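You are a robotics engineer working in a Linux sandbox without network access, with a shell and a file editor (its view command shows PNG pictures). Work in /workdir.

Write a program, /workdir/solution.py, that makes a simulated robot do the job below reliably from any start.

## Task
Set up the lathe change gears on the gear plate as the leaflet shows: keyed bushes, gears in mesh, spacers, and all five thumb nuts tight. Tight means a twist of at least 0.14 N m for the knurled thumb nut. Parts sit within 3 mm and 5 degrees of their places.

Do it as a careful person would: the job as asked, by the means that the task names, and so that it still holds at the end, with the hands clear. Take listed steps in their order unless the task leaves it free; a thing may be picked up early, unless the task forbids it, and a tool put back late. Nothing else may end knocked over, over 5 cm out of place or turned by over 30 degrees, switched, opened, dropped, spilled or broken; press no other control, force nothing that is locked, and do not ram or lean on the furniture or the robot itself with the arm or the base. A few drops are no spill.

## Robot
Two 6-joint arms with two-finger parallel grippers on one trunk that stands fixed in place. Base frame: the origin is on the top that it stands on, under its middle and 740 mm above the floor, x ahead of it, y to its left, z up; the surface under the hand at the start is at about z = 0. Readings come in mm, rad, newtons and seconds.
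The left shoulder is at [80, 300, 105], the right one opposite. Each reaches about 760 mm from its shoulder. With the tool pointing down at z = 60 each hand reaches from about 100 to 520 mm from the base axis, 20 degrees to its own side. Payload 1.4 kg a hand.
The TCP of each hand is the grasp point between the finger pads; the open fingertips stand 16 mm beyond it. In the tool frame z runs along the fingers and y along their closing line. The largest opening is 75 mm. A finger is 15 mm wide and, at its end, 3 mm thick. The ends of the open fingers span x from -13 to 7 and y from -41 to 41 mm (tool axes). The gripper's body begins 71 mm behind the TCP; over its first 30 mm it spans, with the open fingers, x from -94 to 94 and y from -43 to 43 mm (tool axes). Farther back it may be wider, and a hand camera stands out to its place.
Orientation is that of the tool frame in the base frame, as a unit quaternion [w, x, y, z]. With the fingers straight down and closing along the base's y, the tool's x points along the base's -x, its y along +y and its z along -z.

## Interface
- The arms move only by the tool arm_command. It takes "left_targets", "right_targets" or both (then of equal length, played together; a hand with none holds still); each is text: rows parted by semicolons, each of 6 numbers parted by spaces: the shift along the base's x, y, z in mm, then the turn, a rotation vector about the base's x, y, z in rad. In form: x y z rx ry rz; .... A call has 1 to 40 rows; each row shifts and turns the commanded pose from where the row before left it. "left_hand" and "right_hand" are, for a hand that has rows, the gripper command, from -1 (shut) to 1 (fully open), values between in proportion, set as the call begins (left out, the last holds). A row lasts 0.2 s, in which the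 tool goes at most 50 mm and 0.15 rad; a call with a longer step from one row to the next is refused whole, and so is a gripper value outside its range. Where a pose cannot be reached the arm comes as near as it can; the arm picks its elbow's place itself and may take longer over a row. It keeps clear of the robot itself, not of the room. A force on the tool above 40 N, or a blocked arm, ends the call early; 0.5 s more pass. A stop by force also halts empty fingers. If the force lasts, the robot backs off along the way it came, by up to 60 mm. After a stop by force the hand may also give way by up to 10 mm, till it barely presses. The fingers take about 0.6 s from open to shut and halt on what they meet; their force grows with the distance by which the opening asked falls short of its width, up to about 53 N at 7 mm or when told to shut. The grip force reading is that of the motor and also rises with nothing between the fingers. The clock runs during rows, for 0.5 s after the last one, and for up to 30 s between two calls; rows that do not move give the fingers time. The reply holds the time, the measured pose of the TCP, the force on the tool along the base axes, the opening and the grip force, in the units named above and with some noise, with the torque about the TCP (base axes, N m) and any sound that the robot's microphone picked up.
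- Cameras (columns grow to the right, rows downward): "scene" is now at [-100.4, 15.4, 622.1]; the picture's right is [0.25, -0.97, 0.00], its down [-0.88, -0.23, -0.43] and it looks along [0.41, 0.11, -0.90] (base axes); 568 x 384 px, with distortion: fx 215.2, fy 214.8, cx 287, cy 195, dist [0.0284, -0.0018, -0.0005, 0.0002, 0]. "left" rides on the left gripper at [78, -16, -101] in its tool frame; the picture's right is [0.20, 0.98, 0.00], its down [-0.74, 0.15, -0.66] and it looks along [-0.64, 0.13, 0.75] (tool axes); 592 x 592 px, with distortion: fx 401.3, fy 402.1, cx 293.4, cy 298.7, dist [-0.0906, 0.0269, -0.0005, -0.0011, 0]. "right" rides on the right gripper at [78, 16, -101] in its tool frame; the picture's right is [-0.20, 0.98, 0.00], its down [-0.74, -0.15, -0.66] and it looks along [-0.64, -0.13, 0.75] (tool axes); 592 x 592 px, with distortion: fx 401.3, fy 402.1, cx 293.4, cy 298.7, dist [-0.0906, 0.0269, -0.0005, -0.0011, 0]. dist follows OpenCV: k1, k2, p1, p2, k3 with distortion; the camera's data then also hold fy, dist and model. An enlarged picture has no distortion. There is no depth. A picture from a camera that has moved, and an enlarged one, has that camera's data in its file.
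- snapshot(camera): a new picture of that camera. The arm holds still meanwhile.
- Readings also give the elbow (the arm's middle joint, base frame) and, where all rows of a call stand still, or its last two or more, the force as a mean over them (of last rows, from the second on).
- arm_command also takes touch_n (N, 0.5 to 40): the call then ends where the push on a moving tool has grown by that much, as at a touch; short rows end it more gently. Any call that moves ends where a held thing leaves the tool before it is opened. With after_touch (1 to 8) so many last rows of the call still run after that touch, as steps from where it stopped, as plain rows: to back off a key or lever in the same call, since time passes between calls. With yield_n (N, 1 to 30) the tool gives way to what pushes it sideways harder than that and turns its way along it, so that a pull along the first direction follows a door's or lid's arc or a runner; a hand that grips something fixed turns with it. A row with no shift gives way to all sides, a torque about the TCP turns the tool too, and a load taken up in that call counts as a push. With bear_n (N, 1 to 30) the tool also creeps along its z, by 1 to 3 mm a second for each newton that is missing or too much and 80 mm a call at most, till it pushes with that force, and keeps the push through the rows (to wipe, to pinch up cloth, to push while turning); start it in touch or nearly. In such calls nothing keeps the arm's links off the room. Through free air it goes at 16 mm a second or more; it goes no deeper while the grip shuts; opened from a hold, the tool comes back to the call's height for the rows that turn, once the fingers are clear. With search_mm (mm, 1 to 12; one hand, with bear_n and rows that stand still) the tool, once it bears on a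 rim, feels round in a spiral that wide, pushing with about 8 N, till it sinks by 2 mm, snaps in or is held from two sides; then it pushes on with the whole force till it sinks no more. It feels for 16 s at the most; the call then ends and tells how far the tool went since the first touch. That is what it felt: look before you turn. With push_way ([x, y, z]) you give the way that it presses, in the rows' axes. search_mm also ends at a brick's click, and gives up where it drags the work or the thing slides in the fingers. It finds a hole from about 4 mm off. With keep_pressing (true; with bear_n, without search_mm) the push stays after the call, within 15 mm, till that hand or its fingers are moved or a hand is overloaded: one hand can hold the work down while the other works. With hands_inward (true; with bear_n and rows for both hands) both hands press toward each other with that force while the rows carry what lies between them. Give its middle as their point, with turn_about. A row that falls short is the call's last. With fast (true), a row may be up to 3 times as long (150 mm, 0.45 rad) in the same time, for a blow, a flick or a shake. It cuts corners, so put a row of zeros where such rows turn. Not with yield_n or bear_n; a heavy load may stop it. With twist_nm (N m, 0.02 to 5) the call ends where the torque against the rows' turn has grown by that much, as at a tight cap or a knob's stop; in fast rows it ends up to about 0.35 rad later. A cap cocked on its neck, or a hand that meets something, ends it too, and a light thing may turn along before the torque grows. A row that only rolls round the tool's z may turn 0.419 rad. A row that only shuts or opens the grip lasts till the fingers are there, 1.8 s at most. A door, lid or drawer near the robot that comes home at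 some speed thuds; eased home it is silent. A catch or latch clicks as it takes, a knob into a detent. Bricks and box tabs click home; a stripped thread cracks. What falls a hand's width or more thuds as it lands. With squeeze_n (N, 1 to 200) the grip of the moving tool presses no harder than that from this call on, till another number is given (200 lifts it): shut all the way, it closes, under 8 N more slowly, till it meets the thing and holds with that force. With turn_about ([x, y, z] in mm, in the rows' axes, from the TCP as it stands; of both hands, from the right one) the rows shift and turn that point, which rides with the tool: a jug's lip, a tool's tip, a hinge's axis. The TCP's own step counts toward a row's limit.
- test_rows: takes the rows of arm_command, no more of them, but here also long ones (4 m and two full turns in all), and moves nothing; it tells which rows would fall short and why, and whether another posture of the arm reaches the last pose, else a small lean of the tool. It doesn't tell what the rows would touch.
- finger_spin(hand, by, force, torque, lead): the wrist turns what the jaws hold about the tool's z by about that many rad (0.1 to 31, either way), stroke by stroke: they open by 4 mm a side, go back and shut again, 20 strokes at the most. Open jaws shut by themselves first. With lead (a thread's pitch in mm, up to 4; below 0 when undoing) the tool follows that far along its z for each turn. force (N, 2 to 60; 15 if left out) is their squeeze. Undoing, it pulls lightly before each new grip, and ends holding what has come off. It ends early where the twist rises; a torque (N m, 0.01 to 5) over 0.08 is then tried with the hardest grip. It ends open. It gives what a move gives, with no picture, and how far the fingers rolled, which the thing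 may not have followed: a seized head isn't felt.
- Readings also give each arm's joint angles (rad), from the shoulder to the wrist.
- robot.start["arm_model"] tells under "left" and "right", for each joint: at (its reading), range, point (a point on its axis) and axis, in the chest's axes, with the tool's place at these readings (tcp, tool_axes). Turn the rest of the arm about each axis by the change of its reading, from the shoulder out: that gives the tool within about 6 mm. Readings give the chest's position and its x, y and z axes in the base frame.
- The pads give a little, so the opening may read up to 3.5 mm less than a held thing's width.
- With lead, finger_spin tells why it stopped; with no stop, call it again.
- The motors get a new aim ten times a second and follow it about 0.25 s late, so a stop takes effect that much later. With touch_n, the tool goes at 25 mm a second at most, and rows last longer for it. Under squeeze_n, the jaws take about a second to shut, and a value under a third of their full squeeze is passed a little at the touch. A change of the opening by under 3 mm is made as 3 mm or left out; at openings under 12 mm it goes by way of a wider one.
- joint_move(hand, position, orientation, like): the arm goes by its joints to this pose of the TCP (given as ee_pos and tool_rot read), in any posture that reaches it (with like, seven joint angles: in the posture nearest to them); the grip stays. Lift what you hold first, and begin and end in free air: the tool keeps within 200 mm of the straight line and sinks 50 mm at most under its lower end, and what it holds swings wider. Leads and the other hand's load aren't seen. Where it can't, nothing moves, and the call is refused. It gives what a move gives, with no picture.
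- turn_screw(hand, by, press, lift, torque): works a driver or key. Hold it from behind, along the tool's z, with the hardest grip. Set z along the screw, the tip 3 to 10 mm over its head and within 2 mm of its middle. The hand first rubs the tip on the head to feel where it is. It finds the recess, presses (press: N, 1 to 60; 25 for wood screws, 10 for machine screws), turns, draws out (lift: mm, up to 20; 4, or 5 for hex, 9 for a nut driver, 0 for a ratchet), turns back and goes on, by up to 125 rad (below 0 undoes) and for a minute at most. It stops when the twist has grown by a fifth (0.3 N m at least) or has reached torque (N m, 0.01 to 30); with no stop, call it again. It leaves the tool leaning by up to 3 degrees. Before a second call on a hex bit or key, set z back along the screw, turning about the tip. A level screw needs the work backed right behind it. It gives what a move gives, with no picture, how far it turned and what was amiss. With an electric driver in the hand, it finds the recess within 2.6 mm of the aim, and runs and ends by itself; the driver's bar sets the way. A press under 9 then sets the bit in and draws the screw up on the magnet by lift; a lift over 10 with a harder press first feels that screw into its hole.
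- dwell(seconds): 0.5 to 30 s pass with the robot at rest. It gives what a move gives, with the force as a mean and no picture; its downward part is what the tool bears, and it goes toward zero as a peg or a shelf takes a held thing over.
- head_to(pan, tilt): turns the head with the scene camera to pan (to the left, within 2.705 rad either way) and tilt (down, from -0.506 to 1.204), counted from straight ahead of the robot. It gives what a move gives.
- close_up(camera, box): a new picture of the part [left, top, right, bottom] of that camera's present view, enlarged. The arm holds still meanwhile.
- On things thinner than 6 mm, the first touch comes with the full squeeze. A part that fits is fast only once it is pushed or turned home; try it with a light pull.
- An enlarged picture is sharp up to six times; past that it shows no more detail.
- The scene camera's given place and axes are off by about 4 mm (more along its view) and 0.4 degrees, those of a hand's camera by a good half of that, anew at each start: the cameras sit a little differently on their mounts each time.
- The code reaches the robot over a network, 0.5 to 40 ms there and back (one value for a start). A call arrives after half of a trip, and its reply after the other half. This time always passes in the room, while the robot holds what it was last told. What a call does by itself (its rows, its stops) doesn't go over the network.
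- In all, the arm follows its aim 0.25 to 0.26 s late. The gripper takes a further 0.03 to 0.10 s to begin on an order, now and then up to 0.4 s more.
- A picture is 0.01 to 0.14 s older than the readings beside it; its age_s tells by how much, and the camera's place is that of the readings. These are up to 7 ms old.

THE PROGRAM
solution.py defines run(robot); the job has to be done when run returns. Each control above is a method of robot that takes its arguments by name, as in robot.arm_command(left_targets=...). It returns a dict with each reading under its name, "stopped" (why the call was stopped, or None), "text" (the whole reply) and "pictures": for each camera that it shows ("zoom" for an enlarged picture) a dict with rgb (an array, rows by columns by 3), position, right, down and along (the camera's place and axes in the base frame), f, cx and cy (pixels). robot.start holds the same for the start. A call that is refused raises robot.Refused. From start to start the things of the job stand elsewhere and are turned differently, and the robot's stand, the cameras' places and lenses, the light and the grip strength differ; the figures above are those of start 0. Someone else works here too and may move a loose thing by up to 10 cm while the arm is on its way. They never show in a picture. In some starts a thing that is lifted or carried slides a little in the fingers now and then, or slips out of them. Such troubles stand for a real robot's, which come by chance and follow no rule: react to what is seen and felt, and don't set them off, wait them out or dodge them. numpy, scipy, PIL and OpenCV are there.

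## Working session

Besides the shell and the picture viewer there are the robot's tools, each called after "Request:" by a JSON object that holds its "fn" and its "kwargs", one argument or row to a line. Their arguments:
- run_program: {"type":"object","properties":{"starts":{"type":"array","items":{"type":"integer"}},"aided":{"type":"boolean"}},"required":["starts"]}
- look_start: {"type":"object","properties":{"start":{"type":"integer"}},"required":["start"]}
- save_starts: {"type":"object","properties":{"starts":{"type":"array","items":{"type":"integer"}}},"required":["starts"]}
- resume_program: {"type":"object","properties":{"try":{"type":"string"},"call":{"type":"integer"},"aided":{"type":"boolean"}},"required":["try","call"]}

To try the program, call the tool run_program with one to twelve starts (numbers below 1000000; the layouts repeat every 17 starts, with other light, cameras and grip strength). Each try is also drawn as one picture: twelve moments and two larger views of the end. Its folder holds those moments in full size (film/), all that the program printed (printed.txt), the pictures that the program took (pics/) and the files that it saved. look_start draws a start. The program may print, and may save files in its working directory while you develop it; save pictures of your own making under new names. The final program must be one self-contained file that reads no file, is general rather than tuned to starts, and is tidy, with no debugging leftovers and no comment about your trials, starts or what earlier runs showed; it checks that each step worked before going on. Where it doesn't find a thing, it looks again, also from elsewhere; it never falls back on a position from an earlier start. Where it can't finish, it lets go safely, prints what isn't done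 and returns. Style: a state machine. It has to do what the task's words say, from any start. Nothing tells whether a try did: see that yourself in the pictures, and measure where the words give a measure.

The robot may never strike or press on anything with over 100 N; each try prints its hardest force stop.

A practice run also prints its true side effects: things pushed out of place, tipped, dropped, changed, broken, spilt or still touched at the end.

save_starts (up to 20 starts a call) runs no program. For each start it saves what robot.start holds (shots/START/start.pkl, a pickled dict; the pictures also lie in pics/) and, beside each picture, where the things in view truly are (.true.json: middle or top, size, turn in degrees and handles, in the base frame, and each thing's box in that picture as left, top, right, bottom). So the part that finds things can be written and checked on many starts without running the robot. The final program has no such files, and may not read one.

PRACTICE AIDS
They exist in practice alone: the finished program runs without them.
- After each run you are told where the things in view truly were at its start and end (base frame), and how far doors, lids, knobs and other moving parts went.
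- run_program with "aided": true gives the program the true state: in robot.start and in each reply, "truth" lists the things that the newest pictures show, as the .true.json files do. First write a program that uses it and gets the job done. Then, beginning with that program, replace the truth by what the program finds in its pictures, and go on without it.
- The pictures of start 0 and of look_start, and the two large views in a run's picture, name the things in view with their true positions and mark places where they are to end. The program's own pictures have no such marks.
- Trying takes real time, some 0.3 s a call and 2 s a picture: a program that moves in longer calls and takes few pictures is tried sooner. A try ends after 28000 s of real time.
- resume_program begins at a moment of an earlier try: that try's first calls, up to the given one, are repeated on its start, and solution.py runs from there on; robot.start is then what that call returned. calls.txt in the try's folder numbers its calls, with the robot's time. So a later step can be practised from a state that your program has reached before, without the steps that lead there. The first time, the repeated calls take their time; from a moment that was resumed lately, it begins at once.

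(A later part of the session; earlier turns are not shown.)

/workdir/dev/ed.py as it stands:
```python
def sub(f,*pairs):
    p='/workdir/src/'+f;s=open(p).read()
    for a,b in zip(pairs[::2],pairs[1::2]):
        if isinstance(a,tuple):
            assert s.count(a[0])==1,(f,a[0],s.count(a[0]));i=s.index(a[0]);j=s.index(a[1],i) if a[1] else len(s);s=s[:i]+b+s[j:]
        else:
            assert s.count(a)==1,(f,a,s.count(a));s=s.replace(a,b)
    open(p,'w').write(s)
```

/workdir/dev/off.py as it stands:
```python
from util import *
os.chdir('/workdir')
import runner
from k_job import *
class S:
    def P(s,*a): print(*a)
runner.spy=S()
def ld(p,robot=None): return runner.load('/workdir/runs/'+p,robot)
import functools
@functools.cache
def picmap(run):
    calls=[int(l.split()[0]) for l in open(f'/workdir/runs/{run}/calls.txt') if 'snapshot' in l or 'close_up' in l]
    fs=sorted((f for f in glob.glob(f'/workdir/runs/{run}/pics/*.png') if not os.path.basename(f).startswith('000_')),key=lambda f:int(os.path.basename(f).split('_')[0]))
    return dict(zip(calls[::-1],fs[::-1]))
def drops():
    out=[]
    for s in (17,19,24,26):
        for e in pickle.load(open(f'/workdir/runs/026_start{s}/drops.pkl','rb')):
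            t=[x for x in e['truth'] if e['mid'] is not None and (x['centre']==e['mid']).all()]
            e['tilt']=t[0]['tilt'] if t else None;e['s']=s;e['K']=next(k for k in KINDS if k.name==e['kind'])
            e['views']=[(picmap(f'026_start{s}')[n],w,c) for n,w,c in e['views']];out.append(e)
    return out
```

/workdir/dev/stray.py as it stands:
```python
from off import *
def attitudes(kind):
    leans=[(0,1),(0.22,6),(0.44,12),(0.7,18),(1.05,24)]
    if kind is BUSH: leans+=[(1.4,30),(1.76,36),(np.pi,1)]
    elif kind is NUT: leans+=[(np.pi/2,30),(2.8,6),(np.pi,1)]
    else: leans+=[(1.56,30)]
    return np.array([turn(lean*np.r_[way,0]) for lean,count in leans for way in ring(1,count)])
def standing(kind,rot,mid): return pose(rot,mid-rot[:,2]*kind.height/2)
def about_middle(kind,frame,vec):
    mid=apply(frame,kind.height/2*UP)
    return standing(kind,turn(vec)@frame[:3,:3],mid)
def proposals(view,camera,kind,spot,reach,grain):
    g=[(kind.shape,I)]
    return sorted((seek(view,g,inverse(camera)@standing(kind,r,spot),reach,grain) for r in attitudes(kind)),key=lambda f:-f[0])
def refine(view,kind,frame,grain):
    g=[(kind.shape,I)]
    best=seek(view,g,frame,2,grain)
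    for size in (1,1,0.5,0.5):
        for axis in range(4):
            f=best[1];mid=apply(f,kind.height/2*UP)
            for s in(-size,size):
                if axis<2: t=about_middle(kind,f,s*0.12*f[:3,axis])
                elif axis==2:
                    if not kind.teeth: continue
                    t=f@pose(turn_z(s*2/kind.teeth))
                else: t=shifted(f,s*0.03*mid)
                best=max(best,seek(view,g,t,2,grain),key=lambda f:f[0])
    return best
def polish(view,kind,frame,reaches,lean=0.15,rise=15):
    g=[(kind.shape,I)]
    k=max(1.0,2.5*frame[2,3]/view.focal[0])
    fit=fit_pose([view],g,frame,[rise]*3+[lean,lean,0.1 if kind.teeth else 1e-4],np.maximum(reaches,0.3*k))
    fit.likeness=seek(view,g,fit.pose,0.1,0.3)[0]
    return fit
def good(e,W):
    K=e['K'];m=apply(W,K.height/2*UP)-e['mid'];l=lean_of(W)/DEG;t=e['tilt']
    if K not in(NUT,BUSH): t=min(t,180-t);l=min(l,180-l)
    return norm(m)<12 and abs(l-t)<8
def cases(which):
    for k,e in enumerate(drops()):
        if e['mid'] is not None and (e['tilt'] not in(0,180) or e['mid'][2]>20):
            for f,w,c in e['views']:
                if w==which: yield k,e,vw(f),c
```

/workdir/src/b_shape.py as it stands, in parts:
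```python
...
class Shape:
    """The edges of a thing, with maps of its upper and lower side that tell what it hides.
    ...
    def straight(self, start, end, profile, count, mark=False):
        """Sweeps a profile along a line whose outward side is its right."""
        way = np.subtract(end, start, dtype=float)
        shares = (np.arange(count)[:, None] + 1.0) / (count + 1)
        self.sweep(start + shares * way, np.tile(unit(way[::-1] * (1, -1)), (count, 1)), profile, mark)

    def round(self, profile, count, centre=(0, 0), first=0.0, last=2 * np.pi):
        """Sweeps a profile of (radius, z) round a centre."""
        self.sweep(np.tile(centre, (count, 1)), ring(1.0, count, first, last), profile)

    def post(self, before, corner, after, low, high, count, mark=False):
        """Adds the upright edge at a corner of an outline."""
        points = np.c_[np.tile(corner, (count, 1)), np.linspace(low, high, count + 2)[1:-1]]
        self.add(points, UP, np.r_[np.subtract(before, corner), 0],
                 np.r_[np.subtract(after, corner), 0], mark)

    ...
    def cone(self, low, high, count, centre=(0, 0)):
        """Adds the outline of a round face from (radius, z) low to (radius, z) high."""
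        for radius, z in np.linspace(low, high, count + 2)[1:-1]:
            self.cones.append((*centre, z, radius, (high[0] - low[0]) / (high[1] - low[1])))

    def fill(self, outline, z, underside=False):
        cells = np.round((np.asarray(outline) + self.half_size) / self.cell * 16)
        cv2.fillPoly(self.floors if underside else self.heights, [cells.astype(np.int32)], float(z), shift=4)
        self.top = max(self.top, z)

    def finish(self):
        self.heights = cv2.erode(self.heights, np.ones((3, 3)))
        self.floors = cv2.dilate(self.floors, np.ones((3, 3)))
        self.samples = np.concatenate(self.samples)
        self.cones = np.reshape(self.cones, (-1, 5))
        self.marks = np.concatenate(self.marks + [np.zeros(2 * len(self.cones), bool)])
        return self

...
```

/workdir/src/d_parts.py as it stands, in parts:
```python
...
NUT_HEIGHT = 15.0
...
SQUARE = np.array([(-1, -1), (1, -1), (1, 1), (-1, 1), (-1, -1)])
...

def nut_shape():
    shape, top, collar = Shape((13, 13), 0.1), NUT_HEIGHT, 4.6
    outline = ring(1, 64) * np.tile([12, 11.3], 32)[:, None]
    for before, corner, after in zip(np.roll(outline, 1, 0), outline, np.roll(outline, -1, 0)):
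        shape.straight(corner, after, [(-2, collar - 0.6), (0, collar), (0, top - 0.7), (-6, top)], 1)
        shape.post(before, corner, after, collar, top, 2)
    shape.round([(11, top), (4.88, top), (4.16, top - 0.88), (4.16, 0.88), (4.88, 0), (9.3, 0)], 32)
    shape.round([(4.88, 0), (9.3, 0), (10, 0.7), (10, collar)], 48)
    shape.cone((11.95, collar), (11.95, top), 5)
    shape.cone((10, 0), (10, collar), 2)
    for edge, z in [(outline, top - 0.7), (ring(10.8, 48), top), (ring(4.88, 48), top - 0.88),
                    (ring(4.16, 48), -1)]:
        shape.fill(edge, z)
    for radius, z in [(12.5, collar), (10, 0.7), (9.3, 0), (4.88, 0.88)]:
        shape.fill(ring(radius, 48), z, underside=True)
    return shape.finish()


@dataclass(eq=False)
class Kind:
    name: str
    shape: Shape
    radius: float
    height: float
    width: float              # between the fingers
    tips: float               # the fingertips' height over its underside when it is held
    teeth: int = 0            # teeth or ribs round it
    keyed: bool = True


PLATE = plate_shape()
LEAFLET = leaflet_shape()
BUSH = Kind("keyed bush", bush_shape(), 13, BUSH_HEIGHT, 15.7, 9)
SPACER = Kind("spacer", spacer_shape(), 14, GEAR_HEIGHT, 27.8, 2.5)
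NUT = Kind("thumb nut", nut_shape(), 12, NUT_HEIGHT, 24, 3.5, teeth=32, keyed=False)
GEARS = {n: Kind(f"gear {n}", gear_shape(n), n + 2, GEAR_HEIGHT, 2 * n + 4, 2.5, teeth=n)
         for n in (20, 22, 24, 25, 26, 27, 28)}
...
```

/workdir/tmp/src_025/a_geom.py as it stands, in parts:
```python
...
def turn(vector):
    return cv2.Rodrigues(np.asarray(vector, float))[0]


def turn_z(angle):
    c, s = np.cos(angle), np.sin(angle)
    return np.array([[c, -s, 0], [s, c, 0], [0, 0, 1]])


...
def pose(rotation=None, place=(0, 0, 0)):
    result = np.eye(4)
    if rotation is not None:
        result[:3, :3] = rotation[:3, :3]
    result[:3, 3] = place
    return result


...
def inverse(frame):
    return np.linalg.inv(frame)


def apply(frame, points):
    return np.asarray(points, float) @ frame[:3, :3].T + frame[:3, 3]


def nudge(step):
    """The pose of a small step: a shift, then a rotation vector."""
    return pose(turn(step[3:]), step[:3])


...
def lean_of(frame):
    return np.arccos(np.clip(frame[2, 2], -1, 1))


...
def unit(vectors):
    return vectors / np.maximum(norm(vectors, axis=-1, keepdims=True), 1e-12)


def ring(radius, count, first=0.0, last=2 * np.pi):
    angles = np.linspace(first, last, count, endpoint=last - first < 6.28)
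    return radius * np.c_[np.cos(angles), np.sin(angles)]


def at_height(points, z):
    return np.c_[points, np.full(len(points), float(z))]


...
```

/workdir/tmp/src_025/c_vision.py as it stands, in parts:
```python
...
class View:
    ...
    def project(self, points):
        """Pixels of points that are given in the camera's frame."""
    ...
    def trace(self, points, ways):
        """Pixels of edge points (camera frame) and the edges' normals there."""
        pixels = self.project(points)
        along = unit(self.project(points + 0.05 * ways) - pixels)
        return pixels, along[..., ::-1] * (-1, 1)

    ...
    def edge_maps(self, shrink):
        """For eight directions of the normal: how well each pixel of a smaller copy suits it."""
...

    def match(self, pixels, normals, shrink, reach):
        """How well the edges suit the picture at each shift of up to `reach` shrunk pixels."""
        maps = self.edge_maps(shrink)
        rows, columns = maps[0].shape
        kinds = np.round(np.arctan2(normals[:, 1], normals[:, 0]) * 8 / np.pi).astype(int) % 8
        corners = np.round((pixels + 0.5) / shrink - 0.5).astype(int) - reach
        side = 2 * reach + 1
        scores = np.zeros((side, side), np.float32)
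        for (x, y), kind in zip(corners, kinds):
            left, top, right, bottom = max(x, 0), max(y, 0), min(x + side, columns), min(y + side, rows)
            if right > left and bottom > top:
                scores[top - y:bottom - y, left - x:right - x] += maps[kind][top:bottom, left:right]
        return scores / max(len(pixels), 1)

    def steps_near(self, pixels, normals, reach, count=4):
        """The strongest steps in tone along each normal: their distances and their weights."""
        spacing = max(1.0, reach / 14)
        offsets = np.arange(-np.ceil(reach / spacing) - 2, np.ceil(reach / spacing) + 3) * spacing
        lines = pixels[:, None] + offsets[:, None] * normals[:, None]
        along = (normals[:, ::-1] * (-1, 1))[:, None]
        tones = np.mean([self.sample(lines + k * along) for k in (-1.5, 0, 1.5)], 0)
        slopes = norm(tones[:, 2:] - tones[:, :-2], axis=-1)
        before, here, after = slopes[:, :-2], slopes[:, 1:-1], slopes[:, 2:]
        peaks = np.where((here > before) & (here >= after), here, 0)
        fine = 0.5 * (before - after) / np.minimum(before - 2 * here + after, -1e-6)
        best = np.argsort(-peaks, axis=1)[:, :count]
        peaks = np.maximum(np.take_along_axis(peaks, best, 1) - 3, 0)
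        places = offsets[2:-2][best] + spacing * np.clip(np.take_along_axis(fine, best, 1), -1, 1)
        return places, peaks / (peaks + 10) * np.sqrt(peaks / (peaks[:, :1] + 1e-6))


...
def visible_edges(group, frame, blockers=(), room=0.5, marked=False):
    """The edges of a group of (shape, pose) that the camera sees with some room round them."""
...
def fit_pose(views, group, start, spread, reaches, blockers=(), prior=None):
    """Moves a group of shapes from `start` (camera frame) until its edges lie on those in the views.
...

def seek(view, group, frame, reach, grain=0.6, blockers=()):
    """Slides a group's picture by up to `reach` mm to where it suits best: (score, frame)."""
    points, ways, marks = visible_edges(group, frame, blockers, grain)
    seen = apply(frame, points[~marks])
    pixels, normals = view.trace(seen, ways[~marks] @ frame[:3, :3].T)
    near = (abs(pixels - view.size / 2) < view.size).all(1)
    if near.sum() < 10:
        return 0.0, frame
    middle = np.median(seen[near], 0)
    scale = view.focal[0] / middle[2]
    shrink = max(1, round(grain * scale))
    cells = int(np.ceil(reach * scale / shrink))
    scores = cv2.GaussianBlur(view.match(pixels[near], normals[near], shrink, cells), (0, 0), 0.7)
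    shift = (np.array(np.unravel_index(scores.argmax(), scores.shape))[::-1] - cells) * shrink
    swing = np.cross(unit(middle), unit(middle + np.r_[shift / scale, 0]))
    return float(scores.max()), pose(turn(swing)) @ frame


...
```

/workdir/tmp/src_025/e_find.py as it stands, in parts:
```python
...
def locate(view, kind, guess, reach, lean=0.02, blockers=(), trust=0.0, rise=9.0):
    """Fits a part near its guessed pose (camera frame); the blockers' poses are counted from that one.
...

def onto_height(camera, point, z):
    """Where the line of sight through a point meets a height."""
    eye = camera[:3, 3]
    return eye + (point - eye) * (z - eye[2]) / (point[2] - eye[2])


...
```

```bash
cd /workdir; cat > tmp/a.py <<'E'
import sys; sys.path.insert(0,'/workdir/dev')
from stray import *
from scipy.optimize import least_squares
# nut dimensions
data=[]
for k,e,v,c in cases('hand'):
    K=e['K']
    if K is not NUT: continue
    P=proposals(v,c,K,e['mid'],12,0.6);R=max((polish(v,K,p[1],[1.2,.8,.5,.3]) for p in P[:30]),key=lambda f:f.merit)
    data.append([v,c,locate(v,K,R.pose,1.5,0.05).pose,e])
groups=[(12,14.3),(11.3,14.3),(12,4.6),(11.3,4.6),(12,None),(11.3,None),(4.88,15),(4.16,14.12),(4.16,.88),(4.88,0),(9.3,0),(10,.7),(10,None)]
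d=np.zeros((len(groups),2));fr=[x[2] for x in data]
for reach in(.7,.5,.4,.3,.25):
    obs=[]
    for (v,c,_,e),f in zip(data,fr):
        p,w,_m=visible_edges([(NUT.shape,I)],f,room=.45);r=norm(p[:,:2],axis=1)
        g=np.array([next((i for i,(a,z) in enumerate(groups) if abs(rr-a)<.36 and (z is None or abs(pp[2]-z)<.05)),-1) for rr,pp in zip(r,p)])
        p,w,g=p[g>=0],w[g>=0],g[g>=0];rad=unit(p*(1,1,0))
        u,n=v.trace(apply(f,p+rad*d[g,:1]+UP*d[g,1:]),w@f[:3,:3].T);sc=v.focal[0]/f[2,3]
        pl,st=v.steps_near(u,n,reach*sc);ok=st[:,0]>.2
        obs.append((v,p[ok],rad[ok],g[ok],(u+n*pl[:,:1])[ok],n[ok],sc))
    def res(x):
        dd=x[:d.size].reshape(d.shape);o=[dd.ravel()*.1,[dd[4,0]*50,dd[6,1]*50]]
        for i,(v,p,rad,g,u,n,sc) in enumerate(obs):
            o.append(((v.project(apply(fr[i]@nudge(x[d.size+6*i:][:6]),p+rad*dd[g,:1]+UP*dd[g,1:]))-u)*n).sum(1)/sc)
        return np.concatenate(o)
    s=least_squares(res,np.r_[d.ravel(),np.zeros(6*len(fr))],loss='cauchy',f_scale=.08,max_nfev=15)
    d=s.x[:d.size].reshape(d.shape);fr=[f@nudge(s.x[d.size+6*i:][:6]) for i,f in enumerate(fr)]
G=np.concatenate([o[3] for o in obs])
for i,(g,x) in enumerate(zip(groups,d)): print(g,x,(G==i).sum())
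for (v,c,_,e),f in zip(data,fr): print(apply(c@f,7.5*UP)-e['mid'],e['mid'][2])
E
python tmp/a.py
```

```text
(12, 14.3) [0. 0.] 0
(11.3, 14.3) [0.07 0.28] 706
(12, 4.6) [0. 0.] 0
(11.3, 4.6) [ 0.06 -0.25] 339
(12, None) [-0.   -0.01] 492
(11.3, None) [0.13 0.01] 194
(4.88, 15) [-0.01  0.  ] 314
(4.16, 14.12) [-0.01  0.12] 313
(4.16, 0.88) [ 0.09 -0.18] 41
(4.88, 0) [ 0.07 -0.03] 43
(9.3, 0) [ 0.74 -0.  ] 152
(10, 0.7) [ 0.46 -0.33] 189
(10, None) [ 0.46 -0.01] 15
[ 1.42 -2.88 -0.53] 30.0
[ 1.22 -2.5  -0.58] 30.0
[ 2.32 -1.46 -0.32] 30.0
[-0.93 -0.09  1.97] 11.0
[-1.63 -1.16  1.62] 11.0
[-2.67  1.12  1.89] 11.0
[ 0.21 -1.98  1.14] 11.0
[ 0.11 -2.73  1.38] 11.0
[-0.03 -2.83  1.1 ] 11.0
[1.66 1.22 1.34] 30.0
[1.38 0.22 1.12] 30.0
[0.83 1.44 1.41] 30.0
[-4.92 -2.11  0.84] 11.0
[-4.59 -1.83  1.89] 11.0
[-3.15 -0.8   1.04] 11.0
```

```bash
cd /workdir; cat > tmp/e.py <<'E'
import sys; sys.path.insert(0,'/workdir/dev')
from ed import sub
sub('d_parts.py',
('def nut_shape','@dataclass'),'''def nut_shape():
    shape, top, collar = Shape((13, 13), 0.1), NUT_HEIGHT, 4.38
    outline = ring(1, 64) * np.tile([12, 11.42], 32)[:, None]
    for before, corner, after in zip(np.roll(outline, 1, 0), outline, np.roll(outline, -1, 0)):
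        shape.straight(corner, after, [(-2, collar - 0.4), (0, collar), (0, top - 0.42), (-6, top)], 1)
        shape.post(before, corner, after, collar, top, 2)
    shape.round([(11, top), (4.88, top), (4.16, top - 0.76), (4.22, 0.72), (4.92, 0), (10, 0)], 32)
    shape.round([(4.92, 0), (10.04, 0), (10.46, 0.4), (10.46, collar)], 48)
    shape.cone((11.95, collar), (11.95, top), 5)
    shape.cone((10.46, 0), (10.46, collar), 2)
    for edge, z in [(outline, top - 0.42), (ring(11, 48), top), (ring(4.88, 48), top - 0.76),
                    (ring(4.16, 48), -1)]:
        shape.fill(edge, z)
    for radius, z in [(12.5, collar), (10.46, 0.4), (10.04, 0), (4.92, 0.72)]:
        shape.fill(ring(radius, 48), z, underside=True)
    return shape.finish()


''')
sub('c_vision.py',
('    def match(self','    def steps_near'),'''    def match(self, pixels, normals, shrink, reach, evenly=False):
        """How well the edges suit the picture at each shift of up to `reach` shrunk pixels.

        With `evenly`, only that half of the directions counts which suits it least.
        """
        maps = self.edge_maps(shrink)
        rows, columns = maps[0].shape
        kinds = np.round(np.arctan2(normals[:, 1], normals[:, 0]) * 8 / np.pi).astype(int) % 8
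        corners = np.round((pixels + 0.5) / shrink - 0.5).astype(int) - reach
        side = 2 * reach + 1
        sums = np.zeros((8, side, side), np.float32)
        for (x, y), kind in zip(corners.tolist(), kinds.tolist()):
            left, top, right, bottom = max(x, 0), max(y, 0), min(x + side, columns), min(y + side, rows)
            if right > left and bottom > top:
                sums[kind, top - y:bottom - y, left - x:right - x] += maps[kind][top:bottom, left:right]
        halves = np.float32((np.arange(8) + np.arange(8 if evenly else 1)[:, None]) % 8 < (4 if evenly else 8))
        counts = np.maximum(halves @ np.bincount(kinds, minlength=8), 20 if evenly else 1)
        return np.tensordot(np.float32(halves / counts[:, None]), sums, 1).min(0)

''',
'grain=0.6, blockers=()):','grain=0.6, blockers=(), evenly=False):',
'normals[near], shrink, cells), (0, 0)','normals[near], shrink, cells, evenly), (0, 0)')
E
python tmp/e.py; cat >> dev/stray.py <<'E'
def tiles():
    for k,e,v,c in cases('head'): yield k,e,v,c,e['at']*(1,1,0)
    for run,p,ns in (('025_start19',(532,-161,11),(1842,1852)),('025_start21',(286,86,33),(1850,1901,1904))):
        for n in ns:
            v=vw(f'runs/{run}/pics/{n}_zoom.png');yield n,dict(K=NUT,mid=np.array(p,float),tilt=90),v,v.pose,np.array(p)*(1,1,0)+(40,-55,0)
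E
cat > tmp/a.py <<'E'
import sys; sys.path.insert(0,'/workdir/dev')
from stray import *
ev=int(sys.argv[1]);grain=float(sys.argv[2])
for k,e,v,c,spot in tiles():
    K=e['K'];t=time.time();g=[(K.shape,I)]
    spot=e['mid']*(1,1,0)+(40,-55,0)
    P=sorted((seek(v,g,inverse(c)@standing(K,r,spot+o+20*UP),62,grain,evenly=ev) for o in at_height(SQUARE[:4]*58,0) for r in attitudes(K)),key=lambda f:-f[0])
    mids=np.array([onto_height(c,apply(c@p[1],K.height/2*UP),e['mid'][2]) for p in P])
    cl=[]
    for i,m in enumerate(mids):
        for x in cl:
            if norm(mids[x[0]]-m)<12: x.append(i);break
        else: cl.append([i])
    t1=time.time();out=''
    for x in cl[:7]:
        R=sorted((polish(v,K,P[i][1],[1.6,1.2,.8,.5]) for i in x[:8]),key=lambda f:-f.merit)
        f=max((locate(v,K,r.pose,1.5,.05) for r in R[:2]),key=lambda f:f.merit)
        out+=' %s%.2f/%.2f(%d)'%('*'*int(norm(mids[x[0]]-e['mid'])<14),P[x[0]][0],f.merit,lean_of(c@f.pose)/DEG)
    print(k,K.name[-6:],e['tilt'],out.replace('0.','.'),'%.0f %.0f'%(t1-t,time.time()-t1))
E
python tmp/a.py 1 1.2 > tmp/o1 & python tmp/a.py 0 1.2 > tmp/o2; wait; cat tmp/o1; echo; cat tmp/o2
```

```text
5 d bush 102  .59/1.00(168) *.44/1.29(101) .39/1.03(63) .34/1.15(127) .34/1.13(86) .30/1.09(90) .25/.77(51) 1 3
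6 ear 27 14  .41/1.13(91) .33/1.10(84) .32/.52(84) .25/.72(58) .24/.91(94) .22/.63(93) .19/.32(62) 2 2
8 mb nut 0  .54/1.46(28) *.48/1.20(2) .48/1.19(35) .47/1.00(90) .47/.45(26) .45/.74(1) .38/.83(101) 1 1
11 d bush 102  .62/1.48(0) .60/1.42(175) .51/.84(31) .48/1.05(101) .47/1.38(1) .41/1.07(87) .36/1.21(93) 1 4
13 d bush 17  *.46/1.53(16) .40/1.12(64) .40/.81(53) .40/1.03(27) .37/.87(29) .34/.86(21) .32/.89(97) 1 3
14 spacer 90  .44/1.14(23) *.25/1.19(87) .22/.92(33) .22/.68(75) .21/.91(61) .21/.82(39) .15/.77(86) 1 2
16 mb nut 90  .47/1.16(1) .44/.92(4) *.43/1.14(82) .30/.80(57) .29/.87(98) .28/.89(81) .25/.74(29) 1 1
17 d bush 102  .64/1.35(7) *.53/1.45(101) .38/1.28(173) .38/.80(49) .34/1.05(95) *.26/.51(65) *.26/.83(77) 2 3
19 spacer 12  *.55/1.73(11) .38/1.03(6) .37/.90(99) .31/1.18(52) .27/.95(95) .25/.99(71) .24/.95(94) 1 2
20 mb nut 90  *.39/.86(57) .22/.45(77) .18/.29(95) .13/.80(74) *.09/1.14(89) .08/.63(60) .08/.34(79) 1 1
23 d bush 97  .55/1.44(101) *.47/1.31(96) .40/.88(17) .37/1.24(172) .29/.86(179) .27/.67(21) .24/.85(93) 1 3
26 spacer 90  .49/1.22(37) .36/1.10(88) *.33/1.67(87) .31/.85(45) .19/.85(21) .18/1.09(90) .17/.88(55) 1 2
28 mb nut 0  .47/.93(44) *.43/1.49(27) .30/.75(91) .30/.51(89) .26/.78(109) .24/.62(82) .23/.52(68) 1 1
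29 d bush 102  .52/1.28(168) *.50/1.44(102) .48/1.22(81) .40/.93(57) .36/.98(5) .36/1.32(73) .31/.62(30) 1 4
33 d bush 97  .60/1.52(0) .51/1.10(39) .41/1.12(50) *.40/1.26(97) .40/.80(92) .36/.98(82) .36/.80(52) 3 3
34 ear 20 21  .34/1.27(90) .22/.73(84) .22/.98(61) .21/.67(94) .21/.35(54) .20/1.07(70) .19/.90(90) 1 2
35 d bush 102  *.37/1.23(101) *.36/.73(38) *.24/.73(32) .18/.85(80) .15/.31(58) .15/.59(104) .14/.61(95) 2 4
40 mb nut 90  .47/.80(86) .46/.95(91) .45/.96(98) .42/.95(82) .38/.96(37) .38/.82(57) .35/.91(52) 2 3
45 d bush 102  .60/1.57(173) .45/.94(92) .42/.99(39) *.38/1.11(103) .36/.90(106) .33/1.10(37) .31/.90(4) 1 5
46 ear 20 6  .29/1.07(83) .26/.78(96) .25/.84(55) .24/.86(62) .22/.79(59) .21/.85(62) .21/.75(62) 1 3
1842 mb nut 90  .44/1.16(39) *.36/.77(26) .27/.95(69) .22/.42(50) .21/.73(80) .18/.46(67) .17/.52(159) 2 2
1852 mb nut 90  .41/1.07(96) *.36/.71(30) .29/.87(58) .23/.63(60) .18/.85(96) .18/.52(25) .13/1.06(52) 1 2
1850 mb nut 90  .54/1.07(144) .46/1.12(5) .43/1.11(5) .39/.78(68) .24/.78(72) .24/.91(80) .20/.53(33) 1 3
1901 mb nut 90  .44/1.13(1) .40/1.10(46) .30/.85(48) .30/.82(63) .30/1.16(57) .22/.69(65) .22/.54(88) 1 1
1904 mb nut 90  .48/1.09(173) .39/1.12(47) .36/.78(115) .32/.84(62) .27/1.02(51) .20/1.14(77) .19/1.03(51) 1 2

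5 d bush 102  .70/1.02(167) .60/1.40(60) .58/1.31(91) *.55/1.29(101) .52/1.09(61) .48/1.22(60) .47/1.24(92) 1 3
6 ear 27 14  .65/1.13(88) .64/1.48(43) .63/.79(84) .62/1.48(44) .50/.73(49) .48/1.14(90) .43/.64(36) 2 2
8 mb nut 0  *.64/1.20(4) .63/.88(100) .59/1.46(28) .58/.95(88) .54/1.06(62) .51/.56(60) .50/.96(91) 1 2
11 d bush 102  .69/1.42(175) .67/1.48(0) .60/.86(56) .60/1.31(93) .59/1.23(90) .58/1.31(93) .56/1.38(1) 1 3
13 d bush 17  .66/1.61(77) .64/1.12(106) .60/1.15(61) .59/.86(100) .59/1.40(67) *.57/1.53(16) .53/1.45(74) 1 4
14 spacer 90  .58/1.07(79) .54/.60(61) .52/1.14(23) .51/.92(85) .50/.90(66) .50/1.31(74) .49/.92(64) 1 2
16 mb nut 90  .56/1.16(1) .54/.78(65) .52/.92(4) .49/.95(82) .47/.89(109) *.40/1.14(82) .37/.71(96) 1 1
17 d bush 102  .70/1.33(74) .69/1.35(7) *.62/1.45(101) .57/1.07(107) .47/1.28(173) .47/1.05(50) .46/.89(95) 1 3
19 spacer 12  *.64/1.73(11) .60/1.54(59) .59/1.39(75) .55/1.42(75) .53/1.31(63) .52/.66(27) .51/1.40(88) 1 2
20 mb nut 90  *.53/.92(63) .38/.88(105) .37/.98(74) .33/.66(88) .29/.46(77) .24/.63(99) .21/.31(16) 1 1
23 d bush 97  .65/1.17(81) .62/1.43(101) .57/.90(111) .54/1.24(172) *.52/1.31(96) .45/.86(17) .43/.79(97) 1 3
26 spacer 90  *.68/1.70(85) .64/1.48(61) .58/1.13(34) .53/1.22(52) .53/1.43(60) .52/1.25(67) .50/1.19(89) 1 2
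28 mb nut 0  .63/.92(43) *.55/1.49(27) .45/.86(57) .42/.75(91) .40/1.06(89) .39/.76(89) .39/.77(54) 1 1
29 d bush 102  .75/1.38(107) .68/1.28(76) .67/1.25(76) .66/1.52(77) .66/1.34(106) .63/1.05(102) *.61/1.44(102) 1 4
33 d bush 97  .67/1.52(0) .62/1.10(39) .55/1.36(76) .53/.94(91) .51/.74(103) .51/1.31(75) *.50/1.26(97) 1 4
34 ear 20 21  .61/1.47(90) .51/1.01(62) .50/1.02(70) .45/1.16(56) .45/1.02(66) .45/.98(86) .44/1.03(66) 1 2
35 d bush 102  .60/1.25(106) *.49/1.23(101) .49/.83(105) .45/.95(109) .40/.70(99) .40/1.05(76) *.38/.69(56) 1 4
40 mb nut 90  .53/.95(91) .53/1.11(80) .52/1.05(50) .52/1.03(116) .52/.80(86) .45/.98(34) .45/.87(68) 1 2
45 d bush 102  .68/1.16(99) .66/1.57(173) .64/1.35(66) .63/1.35(76) .63/1.29(68) .60/1.06(174) .59/1.09(167) 1 4
46 ear 20 6  .69/1.44(55) .63/1.49(98) .59/1.47(55) .57/1.49(55) .51/1.26(57) .48/1.14(103) .47/.76(58) 1 2
1842 mb nut 90  .56/1.16(40) .44/.93(58) *.43/.77(26) .33/.52(159) .30/.95(69) .30/.56(75) .28/.87(62) 1 2
1852 mb nut 90  .55/1.13(80) *.48/.89(91) .46/.78(60) .42/.80(69) .34/.87(96) .29/.88(58) .26/.64(59) 1 2
1850 mb nut 90  .63/1.07(144) .58/.80(179) .54/.91(65) .49/.84(66) .48/1.06(91) .47/1.11(5) .43/.84(76) 1 2
1901 mb nut 90  .57/1.16(61) .53/1.10(46) .52/1.14(57) *.50/1.14(56) .50/1.12(1) .44/1.07(89) .42/.95(98) 1 2
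1904 mb nut 90  .55/1.06(57) .53/1.01(75) .52/1.19(35) .52/1.13(63) .51/1.12(47) .45/1.13(88) .45/1.19(80) 1 2
```

```bash
cd /workdir; cat > tmp/e.py <<'E'
import sys; sys.path.insert(0,'/workdir/dev')
from ed import sub
sub('d_parts.py',
'''    keyed: bool = True
''','''    keyed: bool = True
    reversible: bool = True   # whether both faces are alike

    @property
    def middle(self):
        return self.height / 2 * UP
''',
'BUSH_HEIGHT, 15.7, 9)','BUSH_HEIGHT, 15.7, 9, reversible=False)',
'teeth=32, keyed=False)','teeth=32, keyed=False, reversible=False)')
sub('e_find.py',
'def onto_height(','''def attitudes(kind):
    """The ways in which a fallen part may lie."""
    leans = [(0, 1), (0.2, 6), (0.4, 12), (0.65, 18), (1.0, 24), (1.75, 36) if kind is BUSH else (1.56, 30)]
    if not kind.reversible:
        leans += [(1.35, 24) if kind is BUSH else (2.1, 20), (2.75, 8), (np.pi, 1)]
    phases = np.arange(3) * 2 * np.pi / 3 / kind.teeth if kind in GEARS.values() else [0]
    return [turn(lean * np.r_[way, 0]) @ turn_z(phase)
            for lean, count in leans for way in ring(1, count) for phase in phases]


def locate_fallen(view, camera, kind, point, reach):
    """Fits a part that lies in any way, with its middle within `reach` of the line of sight through a point."""
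    group, back = [(kind.shape, np.eye(4))], inverse(camera)
    starts = sorted((seek(view, group, back @ pose(rotation, point - rotation @ kind.middle), reach, evenly=True)
                     for rotation in attitudes(kind)), key=lambda found: -found[0])
    fits = [fit_pose([view], group, start, [20] * 3 + [0.15, 0.15, 0.1 if kind.teeth else 1e-4], [1.4, 1, 0.6, 0.4])
            for _, start in starts[:30]]
    for fit in fits:
        fit.likeness = seek(view, group, fit.pose, 0.1, 0.3, evenly=True)[0]
    fits = [locate(view, kind, fit.pose, 1.5, 0.05) for fit in sorted(fits, key=lambda fit: -fit.merit)[:3]]
    for fit in fits:
        fit.likeness = seek(view, group, fit.pose, 0.1, 0.3, evenly=True)[0]
    return max(fits, key=lambda fit: fit.merit)


def onto_height(''')
E
python tmp/e.py; sed -i 's/^def attitudes/def attitudes_old/' dev/stray.py; cat > tmp/a.py <<'E'
import sys; sys.path.insert(0,'/workdir/dev')
from stray import *
rng=np.random.default_rng(0)
if sys.argv[1]=='pos':
  last=None
  for k,e,v,c in cases('hand'):
    K=e['K'];t=time.time();ray=unit(e['mid']-c[:3,3])
    fit=locate_fallen(v,c,K,e['mid']+c[:3,:2]@rng.uniform(-11,11,2)+ray*rng.uniform(-10,10),24);W=c@fit.pose
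    if k!=last: print('\n',k,K.name[-6:],e['tilt'],end=': ');last=k
    print('' if good(e,W) else 'BAD','%.2f+%.2f(%d) %.0fs'%(fit.share,fit.likeness,lean_of(W)/DEG,time.time()-t),end=' |')
else:
  C=list(cases('hand'))
  for K in (NUT,BUSH,SPACER,GEARS[26]):
    o=[]
    for k,e,v,c in C[::2]:
        if e['K'] is K: continue
        fit=locate_fallen(v,c,K,e['mid'],24);o.append((round(fit.merit,2),round(fit.likeness,2),fit.count,k))
    print(K.name,np.array(sorted(o)[::-1][:6]).tolist())
E
python tmp/a.py pos > tmp/o1 & python tmp/a.py neg > tmp/o2; wait; cat tmp/o1; echo; cat tmp/o2
```

```text
 5 d bush 102:  0.58+0.42(100) 1s | 0.83+0.59(102) 1s | 0.81+0.61(102) 1s |
 6 ear 27 14: BAD 0.62+0.21(40) 2s | 0.94+0.58(13) 2s | 0.98+0.82(13) 2s |
 8 mb nut 0:  0.90+0.51(0) 1s | 0.90+0.55(0) 1s | 0.84+0.37(0) 1s |
 11 d bush 102:  0.88+0.64(102) 1s | 0.84+0.65(102) 1s | 0.83+0.53(103) 1s |
 13 d bush 17:  0.84+0.55(16) 1s | 0.89+0.72(16) 1s | 0.89+0.73(16) 1s |
 14 spacer 90:  0.95+0.69(89) 1s | 0.96+0.71(89) 1s | 0.90+0.47(89) 1s |
 16 mb nut 90:  0.90+0.46(89) 1s | 0.94+0.36(90) 1s | 0.89+0.52(89) 1s |
 17 d bush 102:  0.77+0.43(103) 1s | 0.80+0.59(102) 1s | 0.83+0.59(102) 1s |
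 19 spacer 12:  0.96+0.71(11) 1s | 0.95+0.75(11) 1s | 0.98+0.65(11) 1s |
 20 mb nut 90:  0.93+0.52(89) 1s | 0.95+0.47(89) 1s | 0.95+0.48(89) 1s |
 23 d bush 97:  0.73+0.44(96) 1s | 0.82+0.63(96) 1s | 0.53+0.26(94) 1s |
 26 spacer 90:  0.92+0.70(90) 1s | 0.96+0.76(89) 1s | 0.97+0.79(90) 1s |
 28 mb nut 0:  0.90+0.55(0) 1s | 0.91+0.63(0) 1s | 0.88+0.56(0) 1s |
 29 d bush 102:  0.87+0.66(103) 1s | 0.78+0.50(103) 1s | 0.80+0.60(102) 1s |
 33 d bush 97:  0.85+0.66(96) 1s | 0.74+0.49(96) 1s | 0.79+0.65(97) 1s |
 34 ear 20 21:  0.98+0.76(21) 1s | 0.99+0.82(21) 2s | 0.98+0.78(21) 2s |
 40 mb nut 90: BAD 0.72+0.41(87) 1s | 0.90+0.48(90) 1s | 0.93+0.49(90) 1s |
 45 d bush 102:  0.87+0.63(101) 1s | 0.78+0.56(102) 1s | 0.76+0.45(102) 2s |
 46 ear 20 6:  0.97+0.74(5) 1s | 0.98+0.76(5) 1s | 1.00+0.71(5) 2s |
thumb nut [[1.02, 0.49, 170.0, 14.0], [0.97, 0.32, 137.0, 6.0], [0.93, 0.27, 103.0, 5.0], [0.93, 0.19, 123.0, 5.0], [0.92, 0.3, 171.0, 46.0], [0.91, 0.43, 174.0, 13.0]]
keyed bush [[0.88, 0.34, 252.0, 16.0], [0.83, 0.43, 232.0, 8.0], [0.77, 0.3, 233.0, 28.0], [0.76, 0.22, 187.0, 6.0], [0.7, 0.23, 298.0, 19.0], [0.7, 0.19, 303.0, 8.0]]
spacer [[1.31, 0.45, 84.0, 23.0], [1.19, 0.38, 81.0, 29.0], [1.16, 0.31, 74.0, 11.0], [1.13, 0.34, 83.0, 45.0], [1.07, 0.28, 87.0, 6.0], [1.06, 0.35, 80.0, 33.0]]
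gear 26 [[1.03, 0.37, 382.0, 6.0], [0.99, 0.14, 49.0, 19.0], [0.92, 0.31, 84.0, 40.0], [0.87, 0.08, 72.0, 5.0], [0.84, 0.18, 88.0, 29.0], [0.81, 0.23, 70.0, 8.0]]
```

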